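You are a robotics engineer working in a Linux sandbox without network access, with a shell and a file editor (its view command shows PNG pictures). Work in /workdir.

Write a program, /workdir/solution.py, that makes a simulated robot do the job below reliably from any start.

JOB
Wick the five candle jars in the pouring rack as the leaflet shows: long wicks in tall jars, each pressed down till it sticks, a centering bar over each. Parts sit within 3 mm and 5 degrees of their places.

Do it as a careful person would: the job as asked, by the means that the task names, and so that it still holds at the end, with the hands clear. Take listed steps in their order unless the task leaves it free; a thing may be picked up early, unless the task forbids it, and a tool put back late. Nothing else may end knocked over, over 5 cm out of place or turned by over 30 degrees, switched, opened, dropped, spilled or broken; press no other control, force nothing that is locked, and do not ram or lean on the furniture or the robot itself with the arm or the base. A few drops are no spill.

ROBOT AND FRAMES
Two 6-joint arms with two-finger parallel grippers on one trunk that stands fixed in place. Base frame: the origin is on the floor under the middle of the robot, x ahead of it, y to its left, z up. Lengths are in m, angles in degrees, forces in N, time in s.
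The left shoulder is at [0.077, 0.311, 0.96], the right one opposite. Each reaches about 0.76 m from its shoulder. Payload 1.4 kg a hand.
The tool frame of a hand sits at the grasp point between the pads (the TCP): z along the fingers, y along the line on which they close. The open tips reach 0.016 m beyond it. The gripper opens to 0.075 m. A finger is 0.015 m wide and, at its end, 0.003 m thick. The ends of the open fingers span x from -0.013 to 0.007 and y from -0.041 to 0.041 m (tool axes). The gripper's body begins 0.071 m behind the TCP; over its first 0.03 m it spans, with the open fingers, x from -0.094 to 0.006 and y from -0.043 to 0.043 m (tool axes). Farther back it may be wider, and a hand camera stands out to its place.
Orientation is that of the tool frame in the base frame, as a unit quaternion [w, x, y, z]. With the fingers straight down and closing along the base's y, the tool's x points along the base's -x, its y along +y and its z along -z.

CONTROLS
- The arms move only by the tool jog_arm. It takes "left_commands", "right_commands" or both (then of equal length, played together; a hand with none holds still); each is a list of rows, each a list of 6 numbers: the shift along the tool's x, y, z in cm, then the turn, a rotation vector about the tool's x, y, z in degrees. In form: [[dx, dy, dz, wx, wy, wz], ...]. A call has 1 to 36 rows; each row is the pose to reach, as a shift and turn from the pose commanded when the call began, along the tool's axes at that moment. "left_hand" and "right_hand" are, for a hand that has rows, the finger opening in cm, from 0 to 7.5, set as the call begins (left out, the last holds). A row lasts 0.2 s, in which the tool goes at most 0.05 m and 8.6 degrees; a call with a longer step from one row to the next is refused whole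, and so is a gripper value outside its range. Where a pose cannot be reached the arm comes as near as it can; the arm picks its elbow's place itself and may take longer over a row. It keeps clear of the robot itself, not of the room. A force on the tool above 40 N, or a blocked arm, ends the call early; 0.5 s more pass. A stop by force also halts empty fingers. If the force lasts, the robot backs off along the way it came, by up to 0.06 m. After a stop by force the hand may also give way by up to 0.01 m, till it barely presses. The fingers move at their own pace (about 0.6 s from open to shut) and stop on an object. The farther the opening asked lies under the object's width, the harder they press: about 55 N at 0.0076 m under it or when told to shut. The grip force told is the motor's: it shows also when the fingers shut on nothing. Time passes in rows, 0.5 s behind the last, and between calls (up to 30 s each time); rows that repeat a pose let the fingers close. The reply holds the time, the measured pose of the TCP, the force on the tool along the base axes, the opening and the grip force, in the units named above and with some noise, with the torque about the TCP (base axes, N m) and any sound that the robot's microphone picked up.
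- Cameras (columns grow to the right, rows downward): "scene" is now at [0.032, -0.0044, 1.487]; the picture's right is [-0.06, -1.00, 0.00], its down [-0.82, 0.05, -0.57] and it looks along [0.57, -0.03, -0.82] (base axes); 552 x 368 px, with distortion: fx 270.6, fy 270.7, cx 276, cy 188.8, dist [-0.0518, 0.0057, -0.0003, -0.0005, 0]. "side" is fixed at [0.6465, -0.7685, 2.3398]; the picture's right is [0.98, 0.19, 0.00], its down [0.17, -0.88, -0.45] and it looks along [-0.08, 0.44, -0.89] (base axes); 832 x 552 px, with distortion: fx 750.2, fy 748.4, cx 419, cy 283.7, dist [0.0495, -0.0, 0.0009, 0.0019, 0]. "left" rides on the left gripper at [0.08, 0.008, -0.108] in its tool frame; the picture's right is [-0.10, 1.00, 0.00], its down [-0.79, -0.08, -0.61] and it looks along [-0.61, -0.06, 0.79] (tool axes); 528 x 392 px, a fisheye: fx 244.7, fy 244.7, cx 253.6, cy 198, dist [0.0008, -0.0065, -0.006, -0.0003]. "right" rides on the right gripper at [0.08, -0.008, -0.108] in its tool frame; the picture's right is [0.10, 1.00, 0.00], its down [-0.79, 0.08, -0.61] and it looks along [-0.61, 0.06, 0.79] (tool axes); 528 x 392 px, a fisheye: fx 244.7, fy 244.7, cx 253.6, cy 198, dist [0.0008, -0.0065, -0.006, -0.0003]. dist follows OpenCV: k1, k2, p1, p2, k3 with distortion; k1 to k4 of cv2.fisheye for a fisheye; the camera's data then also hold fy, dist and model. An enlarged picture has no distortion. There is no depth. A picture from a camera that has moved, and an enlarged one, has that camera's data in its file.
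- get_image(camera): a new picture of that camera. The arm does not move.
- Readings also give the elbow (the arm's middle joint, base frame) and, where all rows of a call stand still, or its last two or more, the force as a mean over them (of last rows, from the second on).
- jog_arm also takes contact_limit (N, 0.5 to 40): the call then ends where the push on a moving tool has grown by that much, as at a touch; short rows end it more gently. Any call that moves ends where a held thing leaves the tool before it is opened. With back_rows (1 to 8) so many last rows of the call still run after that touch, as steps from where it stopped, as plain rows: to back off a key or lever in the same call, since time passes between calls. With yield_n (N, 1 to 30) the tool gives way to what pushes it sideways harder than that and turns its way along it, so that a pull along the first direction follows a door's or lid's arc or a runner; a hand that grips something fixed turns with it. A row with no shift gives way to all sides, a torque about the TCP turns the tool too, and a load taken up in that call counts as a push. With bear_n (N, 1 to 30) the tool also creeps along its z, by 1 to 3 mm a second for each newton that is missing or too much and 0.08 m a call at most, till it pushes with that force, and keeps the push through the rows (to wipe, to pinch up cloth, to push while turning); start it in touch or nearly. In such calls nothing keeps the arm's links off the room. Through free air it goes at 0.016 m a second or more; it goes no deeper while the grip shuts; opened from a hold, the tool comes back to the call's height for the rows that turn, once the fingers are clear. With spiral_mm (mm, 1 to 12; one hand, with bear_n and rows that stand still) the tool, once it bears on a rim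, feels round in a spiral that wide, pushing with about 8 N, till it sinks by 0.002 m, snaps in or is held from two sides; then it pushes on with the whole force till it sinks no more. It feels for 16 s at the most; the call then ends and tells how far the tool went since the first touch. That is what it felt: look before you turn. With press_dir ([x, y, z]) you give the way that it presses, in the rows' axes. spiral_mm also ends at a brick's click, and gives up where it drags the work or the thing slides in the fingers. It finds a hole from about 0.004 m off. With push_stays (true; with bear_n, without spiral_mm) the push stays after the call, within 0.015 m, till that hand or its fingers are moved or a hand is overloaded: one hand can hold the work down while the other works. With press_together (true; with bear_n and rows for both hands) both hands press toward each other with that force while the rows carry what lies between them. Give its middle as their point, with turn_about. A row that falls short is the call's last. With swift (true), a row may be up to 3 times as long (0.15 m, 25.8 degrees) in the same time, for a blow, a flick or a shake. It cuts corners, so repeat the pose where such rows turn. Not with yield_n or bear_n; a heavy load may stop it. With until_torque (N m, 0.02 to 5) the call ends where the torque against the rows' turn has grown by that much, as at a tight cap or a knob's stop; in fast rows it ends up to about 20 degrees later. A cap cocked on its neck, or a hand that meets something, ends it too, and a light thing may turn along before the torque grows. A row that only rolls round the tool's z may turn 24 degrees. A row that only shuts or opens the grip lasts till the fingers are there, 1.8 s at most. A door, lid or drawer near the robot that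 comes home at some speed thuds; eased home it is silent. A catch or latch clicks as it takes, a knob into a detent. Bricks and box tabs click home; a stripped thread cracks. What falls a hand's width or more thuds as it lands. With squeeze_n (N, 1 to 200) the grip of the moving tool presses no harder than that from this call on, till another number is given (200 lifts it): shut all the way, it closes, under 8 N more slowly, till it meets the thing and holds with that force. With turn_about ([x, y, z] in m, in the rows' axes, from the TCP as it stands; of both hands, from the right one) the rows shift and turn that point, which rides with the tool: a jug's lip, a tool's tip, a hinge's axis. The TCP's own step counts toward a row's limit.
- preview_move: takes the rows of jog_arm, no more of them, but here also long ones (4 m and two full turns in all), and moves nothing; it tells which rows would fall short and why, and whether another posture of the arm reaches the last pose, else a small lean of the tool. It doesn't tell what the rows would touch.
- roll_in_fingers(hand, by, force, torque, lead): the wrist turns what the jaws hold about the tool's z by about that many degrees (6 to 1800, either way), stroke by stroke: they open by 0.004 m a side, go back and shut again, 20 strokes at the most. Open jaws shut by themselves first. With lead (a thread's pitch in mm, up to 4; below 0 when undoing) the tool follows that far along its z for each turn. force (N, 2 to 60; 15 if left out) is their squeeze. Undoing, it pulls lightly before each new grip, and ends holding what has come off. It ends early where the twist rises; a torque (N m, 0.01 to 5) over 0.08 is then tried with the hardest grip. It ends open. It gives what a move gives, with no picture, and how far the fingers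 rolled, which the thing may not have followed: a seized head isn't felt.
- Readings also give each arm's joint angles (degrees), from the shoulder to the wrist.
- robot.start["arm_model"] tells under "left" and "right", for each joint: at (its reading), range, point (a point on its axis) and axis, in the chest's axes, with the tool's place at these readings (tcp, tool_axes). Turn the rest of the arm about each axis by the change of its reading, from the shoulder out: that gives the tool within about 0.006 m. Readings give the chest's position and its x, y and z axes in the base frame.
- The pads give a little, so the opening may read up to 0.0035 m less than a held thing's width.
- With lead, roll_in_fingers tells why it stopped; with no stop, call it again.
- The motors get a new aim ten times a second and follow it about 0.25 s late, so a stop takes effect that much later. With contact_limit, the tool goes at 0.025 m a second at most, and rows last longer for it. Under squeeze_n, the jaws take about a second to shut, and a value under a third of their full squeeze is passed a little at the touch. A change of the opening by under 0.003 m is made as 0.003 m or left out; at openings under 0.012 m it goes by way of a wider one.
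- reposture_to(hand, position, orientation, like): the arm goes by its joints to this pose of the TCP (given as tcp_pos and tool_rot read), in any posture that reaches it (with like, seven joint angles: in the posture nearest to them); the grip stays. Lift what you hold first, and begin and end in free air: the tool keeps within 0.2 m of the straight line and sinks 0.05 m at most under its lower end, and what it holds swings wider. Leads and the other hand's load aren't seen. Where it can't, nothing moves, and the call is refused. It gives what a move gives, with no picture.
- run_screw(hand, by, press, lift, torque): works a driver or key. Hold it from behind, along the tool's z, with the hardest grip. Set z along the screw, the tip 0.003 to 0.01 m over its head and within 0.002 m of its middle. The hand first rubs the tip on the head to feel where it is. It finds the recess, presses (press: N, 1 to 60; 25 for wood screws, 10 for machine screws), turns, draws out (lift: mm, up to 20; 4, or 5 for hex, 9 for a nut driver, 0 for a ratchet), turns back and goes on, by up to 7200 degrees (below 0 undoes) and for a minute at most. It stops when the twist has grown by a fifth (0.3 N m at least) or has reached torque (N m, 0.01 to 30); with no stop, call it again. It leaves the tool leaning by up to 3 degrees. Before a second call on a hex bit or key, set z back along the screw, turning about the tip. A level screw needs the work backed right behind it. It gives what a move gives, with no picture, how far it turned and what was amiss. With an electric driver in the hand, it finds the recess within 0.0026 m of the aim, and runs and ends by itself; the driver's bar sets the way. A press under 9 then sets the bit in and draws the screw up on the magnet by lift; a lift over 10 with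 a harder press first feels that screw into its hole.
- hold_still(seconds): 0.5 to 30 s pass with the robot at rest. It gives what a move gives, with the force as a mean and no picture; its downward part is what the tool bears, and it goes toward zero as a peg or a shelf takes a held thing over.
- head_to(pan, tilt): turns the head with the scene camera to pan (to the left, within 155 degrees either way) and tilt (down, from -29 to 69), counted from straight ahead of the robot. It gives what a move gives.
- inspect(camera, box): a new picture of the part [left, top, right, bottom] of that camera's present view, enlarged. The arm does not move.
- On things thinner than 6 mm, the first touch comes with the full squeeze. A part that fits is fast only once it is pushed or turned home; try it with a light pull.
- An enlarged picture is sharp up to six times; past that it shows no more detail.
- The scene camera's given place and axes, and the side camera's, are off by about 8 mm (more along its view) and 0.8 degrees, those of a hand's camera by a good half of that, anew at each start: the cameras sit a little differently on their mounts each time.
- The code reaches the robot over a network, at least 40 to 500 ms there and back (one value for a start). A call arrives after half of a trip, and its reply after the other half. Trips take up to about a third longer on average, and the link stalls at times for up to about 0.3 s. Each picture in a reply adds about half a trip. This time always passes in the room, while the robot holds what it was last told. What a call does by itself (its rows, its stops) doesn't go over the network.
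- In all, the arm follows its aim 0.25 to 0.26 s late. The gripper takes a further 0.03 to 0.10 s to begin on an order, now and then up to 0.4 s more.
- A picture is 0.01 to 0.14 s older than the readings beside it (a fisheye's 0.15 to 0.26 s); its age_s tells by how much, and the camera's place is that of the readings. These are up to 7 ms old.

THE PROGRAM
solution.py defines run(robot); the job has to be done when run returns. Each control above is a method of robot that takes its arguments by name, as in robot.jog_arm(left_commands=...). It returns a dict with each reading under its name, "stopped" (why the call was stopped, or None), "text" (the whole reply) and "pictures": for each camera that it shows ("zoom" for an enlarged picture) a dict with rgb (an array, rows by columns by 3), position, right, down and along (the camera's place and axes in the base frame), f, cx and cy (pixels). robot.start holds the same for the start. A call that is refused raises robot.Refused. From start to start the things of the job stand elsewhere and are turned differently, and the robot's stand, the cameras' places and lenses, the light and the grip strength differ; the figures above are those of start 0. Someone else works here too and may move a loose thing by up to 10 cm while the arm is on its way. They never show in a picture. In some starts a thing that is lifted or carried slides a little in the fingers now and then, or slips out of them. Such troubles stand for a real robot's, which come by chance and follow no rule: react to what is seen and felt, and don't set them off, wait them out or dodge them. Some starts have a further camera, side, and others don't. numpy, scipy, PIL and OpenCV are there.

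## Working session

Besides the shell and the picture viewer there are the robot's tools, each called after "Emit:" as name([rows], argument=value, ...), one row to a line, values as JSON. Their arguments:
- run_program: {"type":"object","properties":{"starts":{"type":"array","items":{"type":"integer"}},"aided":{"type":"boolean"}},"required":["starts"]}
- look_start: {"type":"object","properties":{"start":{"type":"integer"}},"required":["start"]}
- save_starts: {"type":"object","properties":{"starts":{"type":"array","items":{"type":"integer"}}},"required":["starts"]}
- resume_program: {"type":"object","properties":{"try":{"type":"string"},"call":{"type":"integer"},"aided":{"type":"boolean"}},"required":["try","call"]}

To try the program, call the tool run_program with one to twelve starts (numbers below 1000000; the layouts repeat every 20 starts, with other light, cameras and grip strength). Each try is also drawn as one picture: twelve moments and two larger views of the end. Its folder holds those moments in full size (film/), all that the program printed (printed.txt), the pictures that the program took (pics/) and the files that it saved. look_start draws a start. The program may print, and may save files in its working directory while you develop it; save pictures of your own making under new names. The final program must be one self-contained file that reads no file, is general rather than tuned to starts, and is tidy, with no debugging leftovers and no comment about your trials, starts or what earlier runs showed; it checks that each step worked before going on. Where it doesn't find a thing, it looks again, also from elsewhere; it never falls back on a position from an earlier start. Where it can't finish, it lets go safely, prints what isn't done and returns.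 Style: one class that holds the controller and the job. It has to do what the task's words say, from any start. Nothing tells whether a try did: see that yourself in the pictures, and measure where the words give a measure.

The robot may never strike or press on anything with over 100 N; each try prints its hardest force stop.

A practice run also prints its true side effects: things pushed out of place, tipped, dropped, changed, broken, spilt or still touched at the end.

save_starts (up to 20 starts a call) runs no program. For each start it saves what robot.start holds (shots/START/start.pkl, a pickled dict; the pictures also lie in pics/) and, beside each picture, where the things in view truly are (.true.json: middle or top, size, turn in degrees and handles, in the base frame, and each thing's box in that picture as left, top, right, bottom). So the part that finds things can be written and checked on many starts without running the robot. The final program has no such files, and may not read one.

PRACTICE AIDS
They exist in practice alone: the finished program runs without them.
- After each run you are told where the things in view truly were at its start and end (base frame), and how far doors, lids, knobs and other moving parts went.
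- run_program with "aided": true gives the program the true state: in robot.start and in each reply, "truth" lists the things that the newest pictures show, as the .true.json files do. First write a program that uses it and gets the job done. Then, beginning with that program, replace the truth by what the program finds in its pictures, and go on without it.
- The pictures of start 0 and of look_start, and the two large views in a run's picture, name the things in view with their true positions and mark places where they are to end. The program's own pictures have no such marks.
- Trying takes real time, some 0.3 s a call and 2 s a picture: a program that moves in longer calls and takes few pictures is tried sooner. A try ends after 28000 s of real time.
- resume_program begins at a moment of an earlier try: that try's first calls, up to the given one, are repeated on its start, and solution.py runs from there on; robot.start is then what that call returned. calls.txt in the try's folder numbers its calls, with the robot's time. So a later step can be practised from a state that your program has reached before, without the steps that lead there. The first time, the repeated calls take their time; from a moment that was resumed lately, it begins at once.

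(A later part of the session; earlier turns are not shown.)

```bash
cd /workdir && ls -la . src dev && wc -l src/*.py && cat src/a_head.py
```

```text
.:
total 216
drwxr-xr-x  9 agent agent  4096 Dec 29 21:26 .
drwxr-xr-x 22 root  root   4096 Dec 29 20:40 ..
drwxr-xr-x  2 agent agent  4096 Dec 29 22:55 dev
-rw-r--r--  1 agent agent 86428 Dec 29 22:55 main.py
drwxr-xr-x  2 agent agent  4096 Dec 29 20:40 pics
drwxr-xr-x 20 agent agent  4096 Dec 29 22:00 runs
drwxr-xr-x 22 agent agent  4096 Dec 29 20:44 shots
-rw-r--r--  1 agent agent 91990 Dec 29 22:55 solution.py
drwxr-xr-x  2 agent agent  4096 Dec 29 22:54 src
drwxr-xr-x  3 agent agent  4096 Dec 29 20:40 start0
drwxr-xr-x  2 agent agent  4096 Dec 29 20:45 v

dev:
total 495992
drwxr-xr-x 2 agent agent      4096 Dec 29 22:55 .
drwxr-xr-x 9 agent agent      4096 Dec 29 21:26 ..
-rw-r--r-- 1 agent agent    203737 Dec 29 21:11 005_start1.pkl
-rw-r--r-- 1 agent agent    188649 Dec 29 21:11 005_start14.pkl
-rw-r--r-- 1 agent agent    188649 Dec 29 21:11 005_start9.pkl
-rw-r--r-- 1 agent agent      2204 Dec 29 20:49 base.py
-rw-r--r-- 1 agent agent    609826 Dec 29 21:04 cal.pkl
-rw-r--r-- 1 agent agent  21318701 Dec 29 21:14 close.pkl
-rw-r--r-- 1 agent agent       976 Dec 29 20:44 dev_layouts.py
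-rw-r--r-- 1 agent agent       687 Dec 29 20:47 e1.py
-rw-r--r-- 1 agent agent      1553 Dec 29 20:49 e2.py
-rw-r--r-- 1 agent agent      1765 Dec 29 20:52 e3.py
-rw-r--r-- 1 agent agent      2556 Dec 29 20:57 ed.py
-rw-r--r-- 1 agent agent      4310 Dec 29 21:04 f1.py
-rw-r--r-- 1 agent agent      1096 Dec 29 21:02 f2.py
-rw-r--r-- 1 agent agent      1352 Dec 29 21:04 f3.py
-rw-r--r-- 1 agent agent      2143 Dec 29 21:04 f4.py
-rw-r--r-- 1 agent agent      1039 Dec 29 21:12 f5.py
-rw-r--r-- 1 agent agent      2881 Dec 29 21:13 f6.py
-rw-r--r-- 1 agent agent  75283911 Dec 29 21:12 fing.pkl
-rw-r--r-- 1 agent agent      3774 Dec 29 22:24 fitc.py
-rw-r--r-- 1 agent agent      1135 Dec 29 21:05 g1.py
-rw-r--r-- 1 agent agent      1660 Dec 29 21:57 h1.py
-rw-r--r-- 1 agent agent      1752 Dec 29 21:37 h2.py
-rw-r--r-- 1 agent agent      2406 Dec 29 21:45 h3.py
-rw-r--r-- 1 agent agent       271 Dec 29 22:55 h4.py
-rw-r--r-- 1 agent agent      1829 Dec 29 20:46 kin.py
-rw-r--r-- 1 agent agent      5291 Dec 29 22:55 log.py
-rwxr-xr-x 1 agent agent       238 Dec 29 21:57 mk.sh
-rw-r--r-- 1 agent agent      1071 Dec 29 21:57 names.py
-rw-r--r-- 1 agent agent       772 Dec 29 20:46 reach.py
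-rw-r--r-- 1 agent agent       838 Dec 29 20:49 sheet.py
-rw-r--r-- 1 agent agent      2376 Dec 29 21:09 t1.py
-rw-r--r-- 1 agent agent       461 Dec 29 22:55 t10.py
-rw-r--r-- 1 agent agent      1274 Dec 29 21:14 t2.py
-rw-r--r-- 1 agent agent      1693 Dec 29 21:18 t3.py
-rw-r--r-- 1 agent agent      1393 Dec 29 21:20 t4.py
-rw-r--r-- 1 agent agent       526 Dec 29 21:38 t5.py
-rw-r--r-- 1 agent agent      1115 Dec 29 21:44 t6.py
-rw-r--r-- 1 agent agent       903 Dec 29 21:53 t7.py
-rw-r--r-- 1 agent agent       829 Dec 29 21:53 t8.py
-rw-r--r-- 1 agent agent       741 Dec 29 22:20 t9.py
-rw-r--r-- 1 agent agent      1500 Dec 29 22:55 vw.py
-rw-r--r-- 1 agent agent       402 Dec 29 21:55 vx.py
-rw-r--r-- 1 agent agent       310 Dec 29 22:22 vz.py
-rw-r--r-- 1 agent agent 136635498 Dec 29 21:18 wide_005_start1.pkl
-rw-r--r-- 1 agent agent 136635498 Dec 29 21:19 wide_005_start14.pkl
-rw-r--r-- 1 agent agent 136635498 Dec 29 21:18 wide_005_start9.pkl

src:
total 108
drwxr-xr-x 2 agent agent  4096 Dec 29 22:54 .
drwxr-xr-x 9 agent agent  4096 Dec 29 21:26 ..
-rw-r--r-- 1 agent agent 23266 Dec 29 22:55 a_head.py
-rw-r--r-- 1 agent agent  6101 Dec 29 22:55 b_vision.py
-rw-r--r-- 1 agent agent 16985 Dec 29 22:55 c_filter.py
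-rw-r--r-- 1 agent agent  2908 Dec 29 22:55 d_track.py
-rw-r--r-- 1 agent agent 11776 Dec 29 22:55 e_move.py
-rw-r--r-- 1 agent agent 12493 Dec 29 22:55 f_find.py
-rw-r--r-- 1 agent agent  5372 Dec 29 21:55 g_plan.py
-rw-r--r-- 1 agent agent  7527 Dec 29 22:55 h_handle.py
  496 src/a_head.py
  127 src/b_vision.py
  308 src/c_filter.py
   56 src/d_track.py
  210 src/e_move.py
  212 src/f_find.py
   93 src/g_plan.py
  152 src/h_handle.py
 1654 total
"""Wick five candle jars in the pouring rack: jars, then wicks, then centering bars.

One Kalman filter holds the reading errors of both arms, the mounts of the hand
cameras and the pose of every part. It is fed by fitting edge models of the parts
to enlarged hand-camera pictures. The filter's world frame is the base frame,
shifted so that the top of the work board lies exactly at z = BOARD.
"""
import copy
import itertools
import time
from types import SimpleNamespace

import cv2
import numpy as np
from scipy.ndimage import gaussian_filter1d
from scipy.spatial import ConvexHull, cKDTree
from scipy.spatial.transform import Rotation

HANDS = ("left", "right")
OTHER = {"left": "right", "right": "left"}
JOINTS = [0, 1, 3, 4, 5, 6]             # the six joints among the seven readings
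UP = np.array([0.0, 0.0, 1.0])
MM = 0.001
DEG = np.pi / 180

# Sizes (m). Each part's origin is the middle of its foot (the board's, of its top), z up.
BOARD, BOARD_THICKNESS, BOARD_HALF = 0.75, 0.011, (0.168, 0.378)
TABLE = BOARD - BOARD_THICKNESS
RACK_HALF = (0.195, 0.039)
RACK_PLATE, RACK_PITCH, RING_TOP = 0.008, 0.078, 0.02
RING_OUTER, RING_MOUTH, RING_INNER, RING_INNER_TOP = 0.0329, 0.0274, 0.0255, 0.018
JAR_RADIUS, JAR_WALL, JAR_FLOOR = 0.025, 0.0031, 0.009
RING_BEVEL, LIP_BEVEL, BASE_BEVEL, TIP_BEVEL = 0.0007, 0.0013, 0.002, 0.0008
RECESS_MOUTH, RECESS_RADIUS, RECESS_FLOOR = 0.0124, 0.0094, 0.006       # takes the wick's tab
JAR_HEIGHT = {"short": 0.048, "tall": 0.066}
JAR_WEIGHT = {"short": 1.0, "tall": 1.2}                                # N
WICK_HEIGHT = {"short": 0.074, "tall": 0.092}
WICK_RADIUS, TAB_RADIUS, TAB_THICKNESS = 0.0015, 0.009, 0.001
COLLAR_RADIUS, COLLAR_FOOT, COLLAR_TOP = 0.0026, 0.003, 0.006
BAR_HALF = (0.033, 0.008)
BAR_UNDERSIDE, BAR_TOP, BAR_HOLE, BAR_BEVEL = 0.005, 0.013, 0.00225, 0.00015
FOOT_INNER, FOOT_CHAMFER = 0.0259, 0.0014
KINDS = ("jar", "wick", "bar")          # in the order of the leaflet's steps
LEAFLET_ORDER = ("short", "tall", "short", "tall", "short")

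FAIR_FIT, SURE_FIT = 0.5, 0.75          # shares of a model's edges found in a picture
NUDGE, SLIDE = (2.5 * MM, 3 * DEG), (6 * MM, 10 * DEG)   # how far a part may move unnoticed
LENS_FIELD = np.array([205, 185])       # pixels about a hand camera's axis that are worth enlarging
OPEN_BY = 0.014                         # the open fingers' room around a part
PICK_RISE = 0.045                       # how far above a grip the hand waits and looks
STOP_COST = 2.5                         # of putting a part down on the way

# A finger in the tool frame, its pad at y = 0: the edges that its hand's camera sees, and
# sections (z, x of its back, thickness) from the tip to the root.
FINGER_OUTER_EDGE = np.array([(5.44, 2.83, 15), (5.71, 7.69, -13.3), (5.73, 22.55, -49)]) * MM
FINGER_BACK_EDGE = np.array([(-17.85, 0.06, 0), (-45.1, 1.88, -30)]) * MM
FINGER_TIP_EDGE = np.array([(4.25, 0.6, 16), (4.25, 1.4, 16)]) * MM
FINGER_SECTIONS = np.array([(16.3, -4, 3), (-13.3, -31, 8), (-34, -51, 17), (-49, -88, 23),
                            (-73, -94, 24)]) * MM

# An arm's share of the filter's state, and how well each entry is known at first.
OFFSET, SAG, BASE, TIP, MOUNT, PLAY = (slice(0, 6), slice(6, 10), slice(10, 16),
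                                       slice(16, 19), slice(19, 25), slice(25, 31))
PLAY_SPREAD = np.array([0.5 * MM] * 3 + [0.1 * DEG] * 3)
ARM_SPREAD = np.r_[np.array([1, 1.2, 1.2, 3, 2.5, 3]) * DEG, np.array([0.8, 1.0, 1.6, 2]) * DEG,
                   [12 * MM] * 3, [0.3 * DEG] * 3, [0.6 * MM] * 3,
                   [4.5 * MM] * 3, [0.5 * DEG] * 3, PLAY_SPREAD]
STIFFNESS = np.array([80, 80, 80, 12, 10, 10])          # of the joints, N m per radian
USUAL_SAG = np.array([2.3, -2.0, 5.5, 6.5]) * DEG       # per metre of lever


# ---------------------------------------------------------------- geometry

def unit(v):
    return v / np.maximum(np.linalg.norm(v, axis=-1, keepdims=True), 1e-12)


def turn(vector):
    """The rotation matrix of a rotation vector."""
    return cv2.Rodrigues(np.asarray(vector, float))[0]


def frame(position=(0, 0, 0), rotation=None):
    pose = np.eye(4)
    pose[:3, 3] = position
    if rotation is not None:
        pose[:3, :3] = rotation
    return pose


def inverse(pose):
    return frame(-pose[:3, :3].T @ pose[:3, 3], pose[:3, :3].T)


def carry(pose, points):
    return np.asarray(points) @ pose[..., :3, :3].swapaxes(-1, -2) + pose[..., None, :3, 3].squeeze(
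        -2 if pose.ndim == 2 else ())


def nudged(pose, twist):
    """A pose shifted, and turned about its own origin, along its parent's axes."""
    return frame(pose[:3, 3] + twist[:3], turn(twist[3:]) @ pose[:3, :3])


def shifted(poses, shift):
    poses = poses.copy()
    poses[..., :3, 3] += shift
    return poses


def twist_between(start, end):
    rotation = Rotation.from_matrix(end[:3, :3] @ start[:3, :3].T)
    return np.r_[end[:3, 3] - start[:3, 3], rotation.as_rotvec()]


def between(start, end, shift, angle):
    """Poses on the straight way from start to end, in steps no longer than given."""
    twist = twist_between(start, end)
    count = int(max(np.linalg.norm(twist[:3]) / shift, np.linalg.norm(twist[3:]) / angle)) + 1
    return [nudged(start, twist * step / count) for step in range(1, count + 1)]


def capped(vector, length):
    return vector * min(1, length / max(np.linalg.norm(vector), 1e-12))


def lever(arm):
    """Maps a twist about one point to the same motion about a point `arm` away."""
    matrix = np.eye(6)
    matrix[:3, 3:] = np.cross(np.eye(3), arm).T
    return matrix


def twice(rotation):
    return np.kron(np.eye(2), rotation)


def tilt_of(pose):
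    return np.arccos(np.clip(pose[2, 2], -1, 1))


def yaw_of(pose):
    return np.arctan2(pose[1, 0], pose[0, 0])


def level_frame(position, yaw=0.0):
    return frame(position, turn(UP * yaw))


def tool_frame(position, heading, lean):
    """Fingers down, the camera looking along `heading`, the tips leaning that way by `lean`."""
    return frame(position, turn(UP * heading) @ turn([0, np.pi - lean, 0]))


def convex(corners):
    """A convex solid as its corners and bounding planes."""
    corners = np.array(corners, float)
    return corners, np.unique(ConvexHull(corners).equations.round(6), axis=0)


def block(xs, ys, zs):
    return convex(list(itertools.product(xs, ys, zs)))


def finger(side):
    return [convex([(x, side * y, z) for z, back, thickness in pair
                    for x in (back, 0.006) for y in (0, thickness)])
            for pair in zip(FINGER_SECTIONS, FINGER_SECTIONS[1:])]


FINGERS = {side: finger(side) for side in (-1, 1)}
PALM = [block((-0.094, 0.006), (-0.05, 0.05), (-0.101, -0.071)),
        block((-0.094, -0.010), (-0.036, 0.036), (-0.27, -0.101))]
CAMERA_BODY = [block((0.072, 0.106), (-0.022, 0.022), (-0.134, -0.100)),
               block((-0.02, 0.08), (-0.014, 0.014), (-0.126, -0.108))]
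BAR_BODY = block((-BAR_HALF[0], BAR_HALF[0]), (-BAR_HALF[1], BAR_HALF[1]), (BAR_UNDERSIDE, BAR_TOP))
BOARD_BODY = block((-BOARD_HALF[0], BOARD_HALF[0]), (-BOARD_HALF[1], BOARD_HALF[1]),
                   (-BOARD_THICKNESS, 0))
# Balls (x, y, z, radius) in the tool frame that cover a hand.
HAND_BALLS = np.array([(-0.01, 0, -0.015, 0.05), (-0.044, 0, -0.085, 0.08), (0.03, 0, -0.117, 0.03),
                       (0.09, 0, -0.117, 0.035), (-0.044, 0, -0.17, 0.055)])


def hand_solids(opening, camera=True):
    """The hand as (solid, its shift in the tool frame)."""
    solids = [(solid, np.array([0, side * opening / 2, 0]))
              for side in (-1, 1) for solid in FINGERS[side]]
    return solids + [(solid, np.zeros(3)) for solid in PALM + (CAMERA_BODY if camera else [])]


def hand_gaps(tools, opening, points, most=0.02):
    """How far, up to `most`, each of a stack of tool poses keeps the hand from the points."""
    gaps = np.full(len(tools), most)
    if len(tools) and len(points):
        points = points[cKDTree(tools[:, :3, 3]).query(points)[0] < 0.25]
        local = ((points - tools[:, None, :3, 3]) @ tools[:, :3, :3]).astype(np.float32)
        which, near = np.nonzero(np.abs(local[..., 1]) < max(0.05, opening / 2 + 0.025) + most)
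        local = local[which, near]
        for (corners, planes), shift in hand_solids(opening):
            boxed = ((local > corners.min(0) + shift - most)
                     & (local < corners.max(0) + shift + most)).all(1)
            outside = ((local[boxed] - shift) @ planes[:, :3].T + planes[:, 3]).max(1)
            np.minimum.at(gaps, which[boxed], outside)
    return gaps


def hand_corners(opening):
    return np.vstack([corners + shift for (corners, _), shift in hand_solids(opening)])


def hidden_by_solid(eye, points, planes, margin):
    """Which sight lines pass through a convex solid grown by `margin`."""
    start = planes[:, :3] @ eye + planes[:, 3] - margin
    rate = (points - eye) @ planes[:, :3].T
    rate[np.abs(rate) < 1e-12] = 1e-12
    crossing = -start / rate
    enter = np.where(rate < 0, crossing, 0).max(1)
    leave = np.where(rate > 0, crossing, 1).min(1)
    return np.maximum(enter, 0) < np.minimum(leave, 1)


def hidden_by_tube(eye, points, inner, outer, low, high):
    """Which sight lines pass through the wall of an upright tube."""
    ray = points - eye
    rise = np.where(np.abs(ray[:, 2]) < 1e-9, 1e-9, ray[:, 2])
    ends = np.sort([(low - eye[2]) / rise, (high - eye[2]) / rise], axis=0)
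    enter, leave = np.maximum(ends[0], 0), np.minimum(ends[1], 1)
    flat = ray[:, :2]
    nearest = np.clip(-(flat @ eye[:2]) / np.maximum((flat ** 2).sum(1), 1e-12), enter, leave)
    near, first, last = (np.linalg.norm(eye[:2] + t[:, None] * flat, axis=1)
                         for t in (nearest, enter, leave))
    return (enter < leave) & (near < outer) & (np.maximum(first, last) > inner)


def hidden_by_part(part, eye, points, own):
    """Which points (in the part's frame) the part hides; `own` for points on its own edges."""
    grow = -0.9 * MM if own else 0.7 * MM
    if part.kind == "jar":
        top = part.height + (-0.6 * MM if own else grow)
        return (hidden_by_tube(eye, points, JAR_RADIUS - JAR_WALL - grow, JAR_RADIUS + grow, MM, top)
                | hidden_by_tube(eye, points, -1, JAR_RADIUS + grow, MM, RECESS_FLOOR - MM))
    if part.kind == "wick":
        return hidden_by_tube(eye, points, -1, WICK_RADIUS + grow, 0, part.height + grow)
    if part.kind == "bar":
        return hidden_by_solid(eye, points, BAR_BODY[1], -0.3 * MM if own else grow)
    if part.kind == "board":
        return hidden_by_solid(eye, points, BOARD_BODY[1], -3 * MM)
    walls = ((RING_INNER, RING_INNER_TOP), (RING_MOUTH, RING_TOP))
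    return np.any([hidden_by_tube(eye - seat, points - seat, inner - grow, RING_OUTER + grow, MM, top + grow / 2)
                   for seat in map(ring_seat, range(5)) for inner, top in walls], axis=0)


def ring_seat(index):
    return np.array([(index - 2) * RACK_PITCH, 0, 0])


# ---------------------------------------------------------------- edge models
# A row is a point, its tangent, the radius of the rounding whose outline is seen
# there, and two directions: the edge shows if the eye lies towards either of them.

def circle_edge(radius, z, count, rounding=0.0, outward=0.0, upward=1.0, middle=(0, 0, 0)):
    angle = (np.arange(count) + 0.5) * 2 * np.pi / count
    radial = np.c_[np.cos(angle), np.sin(angle), 0 * angle]
    facing = outward * radial + upward * UP
    return np.c_[middle + radius * radial + z * UP, np.cross(UP, radial),
                 np.full(count, rounding), facing, facing]


def line_edge(start, end, count, rounding=0.0, faces=((0, 0, 0), (0, 0, 0))):
    start, end = np.array(start, float), np.array(end, float)
    points = start + np.outer((np.arange(count) + 0.5) / count, end - start)
    return np.c_[points, np.tile(np.r_[unit(end - start), rounding, faces[0], faces[1]], (count, 1))]


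def rod_edges(radius, low, high, count):
    return [line_edge(UP * low, UP * high, count, side * radius) for side in (-1, 1)]


def block_edges(low, high, spacing):
    low, high, axes, edges = np.array(low), np.array(high), np.eye(3), []
    for a, b, c in ((0, 1, 2), (1, 2, 0), (2, 0, 1)):
        for i, j in itertools.product((0, 1), repeat=2):
            start = low + (high - low) * (axes[b] * i + axes[c] * j)
            length = high[a] - low[a]
            edges.append(line_edge(start, start + axes[a] * length, max(2, round(length / spacing)),
                                   faces=(axes[b] * (2 * i - 1), axes[c] * (2 * j - 1))))
    return edges


def rack_edges():
    edges = block_edges((-RACK_HALF[0], -RACK_HALF[1], 0), (*RACK_HALF, RACK_PLATE), 0.012)
    edges = [edge for edge in edges if edge[0, 2] > RACK_PLATE - 1e-6]
    for seat in map(ring_seat, range(5)):
        edges += [circle_edge(RING_OUTER - RING_BEVEL, RING_TOP - RING_BEVEL, 44, -RING_BEVEL, middle=seat),
                  circle_edge(RING_MOUTH, RING_TOP, 24, middle=seat),
                  circle_edge(RING_INNER, RING_INNER_TOP, 44, outward=-1, upward=1, middle=seat),
                  circle_edge(RING_INNER, RACK_PLATE, 24, outward=-1, upward=-0.25, middle=seat)]
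    return edges


def board_edges():
    return block_edges(BOARD_BODY[0].min(0), BOARD_BODY[0].max(0), 0.006)


def jar_edges(height):
    inner, lip, foot = JAR_RADIUS - JAR_WALL, LIP_BEVEL, BASE_BEVEL
    return [circle_edge(JAR_RADIUS - lip, height - lip, 80, -lip, outward=-1, upward=0.1),
            circle_edge(inner + lip, height - lip, 80, lip, outward=1, upward=0.1),
            circle_edge(inner, JAR_FLOOR, 36, outward=-1, upward=0),
            circle_edge(RECESS_MOUTH, JAR_FLOOR, 24),
            circle_edge(RECESS_RADIUS, RECESS_FLOOR, 16),
            circle_edge(JAR_RADIUS - foot, foot, 40, -foot, outward=1, upward=0),
            circle_edge(JAR_RADIUS - foot, foot, 40, foot, outward=-1, upward=-0.1),
            *rod_edges(JAR_RADIUS, 0.002, height - 0.002, 14)]


def wick_edges(height):
    return [circle_edge(TAB_RADIUS, TAB_THICKNESS, 48, outward=-1, upward=0),
            circle_edge(TAB_RADIUS, TAB_THICKNESS / 2, 48, outward=1, upward=0),
            circle_edge(WICK_RADIUS - TIP_BEVEL, height - TIP_BEVEL, 20, -TIP_BEVEL, outward=-1, upward=0),
            *rod_edges(COLLAR_RADIUS, COLLAR_FOOT, COLLAR_TOP, 3),
            *rod_edges(WICK_RADIUS, COLLAR_TOP + 0.002, height - 0.001, 26)]


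def bar_edges():
    (length, width), cut = BAR_HALF, FOOT_CHAMFER
    edges = block_edges(np.array([-length, -width, BAR_UNDERSIDE]) + BAR_BEVEL,
                        np.array([length, width, BAR_TOP]) - BAR_BEVEL, 0.0025)
    for low, high in ((-length, -FOOT_INNER), (FOOT_INNER, length)):
        sides = block_edges((low, -width, cut), (high, width, BAR_UNDERSIDE), 0.0018)
        sole = block_edges((low + cut, cut - width, 0), (high - cut, width - cut, cut), 0.0025)
        edges += [edge for edge in sides if edge[0, 2] < BAR_UNDERSIDE - 1e-6]
        edges += [np.c_[edge[:, :7], np.tile(-UP, (len(edge), 2))] for edge in sole if edge[0, 2] < 1e-6]
    return edges + [circle_edge(BAR_HOLE, BAR_TOP, 20),
                    circle_edge(BAR_HOLE, BAR_UNDERSIDE, 20, upward=-1)]


def numbered(edges):
    """Edges as one table, each row ending in the number of its edge."""
    return np.vstack([np.c_[edge, np.full(len(edge), number)] for number, edge in enumerate(edges)])


RING_ZONE = circle_edge(RING_OUTER + 0.012, 0, 12)[:, :3]


def finger_edges(opening):
    edges = []
    for side in (-1, 1):
        for line, count in ((FINGER_OUTER_EDGE, 20), (FINGER_BACK_EDGE, 16), (FINGER_TIP_EDGE, 3)):
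            line = (line + [0, opening / 2, 0]) * [1, side, 1]
            edges += [line_edge(start + 0.08 * (end - start), end - 0.08 * (end - start), count)
                      for start, end in zip(line, line[1:])]
    return edges


def outline(edges, eye):
    """Where the edges are seen from `eye`, and which of them face it."""
    middle, tangent, rounding = edges[:, :3], edges[:, 3:6], edges[:, 6:7]
    sight = middle - eye
    facing = np.minimum((sight * edges[:, 7:10]).sum(1), (sight * edges[:, 10:13]).sum(1)) <= 0
    across = sight - tangent * (sight * tangent).sum(1, keepdims=True)
    sine = np.minimum(np.abs(rounding) / np.linalg.norm(across, axis=1, keepdims=True), 0.99)
    across = unit(across)
    points = (middle + rounding * np.sqrt(1 - sine ** 2) * np.cross(tangent, across)
              - np.abs(rounding) * sine * across)
    return points, facing


def surface_points(kind, height):
    """Points on a part's surface, for keeping clear of it."""
    if kind == "jar":
        rings = [circle_edge(JAR_RADIUS, z, 24) for z in np.linspace(0, height, 6)]
    elif kind == "wick":
        rings = [circle_edge(TAB_RADIUS, 0, 8), line_edge((0, 0, 0), UP * (height + 0.003), 16)]
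    elif kind == "bar":
        rings = block_edges((-BAR_HALF[0], -BAR_HALF[1], 0), (*BAR_HALF, BAR_TOP), 0.008)
    elif kind == "board":
        rings = [edge for edge in board_edges() if edge[0, 2] > -1e-6]
    else:
        rings = [circle_edge(RING_OUTER, height, 24, middle=ring_seat(k)) for k in range(5)]
        rings += block_edges((-RACK_HALF[0], -RACK_HALF[1], 0), (*RACK_HALF, RACK_PLATE), 0.015)
    return np.vstack(rings)[:, :3]


def new_part(kind, size=None):
    height = {"jar": JAR_HEIGHT.get(size), "wick": WICK_HEIGHT.get(size),
              "bar": BAR_TOP, "rack": RING_TOP, "board": 0.0}[kind]
    edges = {"jar": lambda: jar_edges(height), "wick": lambda: wick_edges(height),
             "bar": bar_edges, "rack": rack_edges, "board": board_edges}[kind]()
    part = SimpleNamespace(kind=kind, size=size, height=height, edges=numbered(edges),
                           skin=surface_points(kind, height), pose=np.eye(4), parent=None,
                           states=None, name=f"{size} {kind}" if size else kind,
                           weight=JAR_WEIGHT[size] if kind == "jar" else 0.0,
                           round=kind in ("jar", "wick"), play=NUDGE, lost=False)
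    part.grips = grips(part) if kind in ("jar", "wick", "bar") else []
    return part


def symmetries(part):
    """Turns about a part's axis that leave it looking the same."""
    count = 2 if part.kind == "bar" else 24
    return np.array([level_frame((0, 0, 0), 2 * np.pi * k / count) for k in range(count)])


def attitudes(kind):
    """The ways in which a part may lie about, as rolls about its x axis and the yaws to try."""
    return {"jar": ((0, [0]), (18, range(0, 360, 36)), (90, range(0, 360, 15)), (180, [0])),
            "wick": ((0, [0]), (96, range(0, 360, 5))),
            "bar": ((0, range(0, 180, 6)), (90, range(0, 360, 6)), (180, range(0, 180, 6)))}[kind]


def resting(part, attitude, spot):
    """The pose of a part, turned as `attitude`, that lies on a level top with its middle over `spot`."""
    lowest = (part.skin @ attitude.T)[:, 2].min()
    return frame(spot - UP * lowest - attitude[:, 2] * [1, 1, 0] * part.height / 2, attitude)


def grips(part):
    """Ways to hold a part: the tool's pose in the part's frame, the width held and a cost."""
    if part.kind == "jar":
        spots = [(UP * (part.height - depth), 0, 2 * JAR_RADIUS, 0.004, cost)
                 for depth, cost in ((0.014, 0), (0.008, 0.5))]
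    elif part.kind == "wick":
        spots = [(UP * (part.height - depth), 0, 2 * WICK_RADIUS, along, cost)
                 for depth, along, cost in ((0.011, 0.005, 0), (0.012, 0.0135, 1.5), (0.03, 0.013, 2))]
    else:
        middle = (BAR_UNDERSIDE + BAR_TOP) / 2
        spots = [((x, 0, middle), heading, width, along, cost + extra)
                 for x, heading, width, cost in ((0, 0, 2 * BAR_HALF[1], 0), (-0.013, 0, 2 * BAR_HALF[1], 0.8),
                                                 (0.013, 0, 2 * BAR_HALF[1], 0.8),
                                                 (0, np.pi / 2, 2 * BAR_HALF[0], 0.4))
                 for along, extra in ((0.0100, 0), (0.0125, 0.3), (0.0145, 0.8))]
    ways = []
    for point, heading, width, along, cost in spots:
        pad = frame([(0.016 - along) / 3, 0, -along])
        tools = np.array([tool_frame(point, heading, lean) @ pad
                          for lean in np.arange(-180, 180, 5) * DEG])
        tools = tools[hand_gaps(tools, width + 0.012, part.skin) > 0.004]
        ways.append(SimpleNamespace(tools=tools, width=width, cost=cost))
    return ways


# ---------------------------------------------------------------- arm kinematics

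def arm_geometry(start, hand):
    """The joints' axes in the base frame, with the arm stretched ahead at right angles."""
    model = start["arm_model"][hand]
    chest = frame(start["chest position"], np.array(start["chest axes"]).T)
    tool = frame(model["tcp"], Rotation.from_matrix(np.array(model["tool_axes"]).T).as_matrix())
    arm = SimpleNamespace(zero=np.radians(model["at"])[JOINTS], tool=chest @ tool,
                          limits=np.radians(model["range"])[JOINTS],
                          points=carry(chest, np.array(model["point"])[JOINTS]),
                          axes=unit(np.array(model["axis"])[JOINTS] @ chest[:3, :3].T))
    zero = np.radians([0, 0, 90, 0, 90, 0])
    arm.tool, arm.points, arm.axes = forward(arm, zero)
    arm.zero = zero
    return arm


def forward(arm, joints):
    """The tool's pose, and a point and the direction of each joint's axis."""
    moved, points, axes = np.eye(4), [], []
    for point, axis, angle in zip(arm.points, arm.axes, joints - arm.zero):
        points.append(carry(moved, point))
        axes.append(moved[:3, :3] @ axis)
        rotation = turn(axis * angle)
        moved = moved @ frame(point - rotation @ point, rotation)
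    return moved @ arm.tool, np.array(points), np.array(axes)


def backward(arm, poses):
    """Joint angles (elbow up) for a stack of tool poses, and how far the elbow is bent."""
    points = arm.points
    wrist_home = np.array([points[4, 0], points[0, 1], points[5, 2]])
    wrist = poses[:, :3, :3] @ carry(inverse(arm.tool), wrist_home) + poses[:, :3, 3]
    swing = np.arctan2(wrist[:, 1] - points[0, 1], wrist[:, 0] - points[0, 0])
    unswing = Rotation.from_rotvec(-np.outer(swing, UP)).as_matrix()
    change = unswing @ poses[:, :3, :3] @ arm.tool[:3, :3].T
    pitch = np.arctan2(-change[:, 2, 0], change[:, 0, 0])
    pitch = np.where(pitch < -np.pi / 2, pitch + 2 * np.pi, pitch)
    side = np.arcsin(np.clip(change[:, 1, 0], -1, 1))
    roll = np.arctan2(-change[:, 1, 2], change[:, 1, 1])
    flat = points[:, 0] + 1j * points[:, 2]
    upper, lower = flat[2] - flat[1], flat[3] - flat[2]
    radius = np.hypot(*(wrist[:, :2] - points[0, :2]).T)
    span = (points[0, 0] + radius + 1j * wrist[:, 2] - flat[1]
            - (wrist_home[0] + 1j * wrist_home[2] - flat[3]) * np.exp(-1j * pitch))
    cosine = (abs(span) ** 2 - abs(upper) ** 2 - abs(lower) ** 2) / (2 * abs(upper) * abs(lower))
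    bend = np.arccos(np.clip(cosine, -1, 1))
    elbow = bend + np.angle(lower / upper)
    shoulder = np.angle((upper + lower * np.exp(-1j * elbow)) / span)
    signs = np.sign(arm.axes[range(6), [2, 1, 1, 1, 2, 0]])
    joints = arm.zero + signs * np.c_[swing, shoulder, elbow, pitch - shoulder - elbow, side, roll]
    return joints, bend
```

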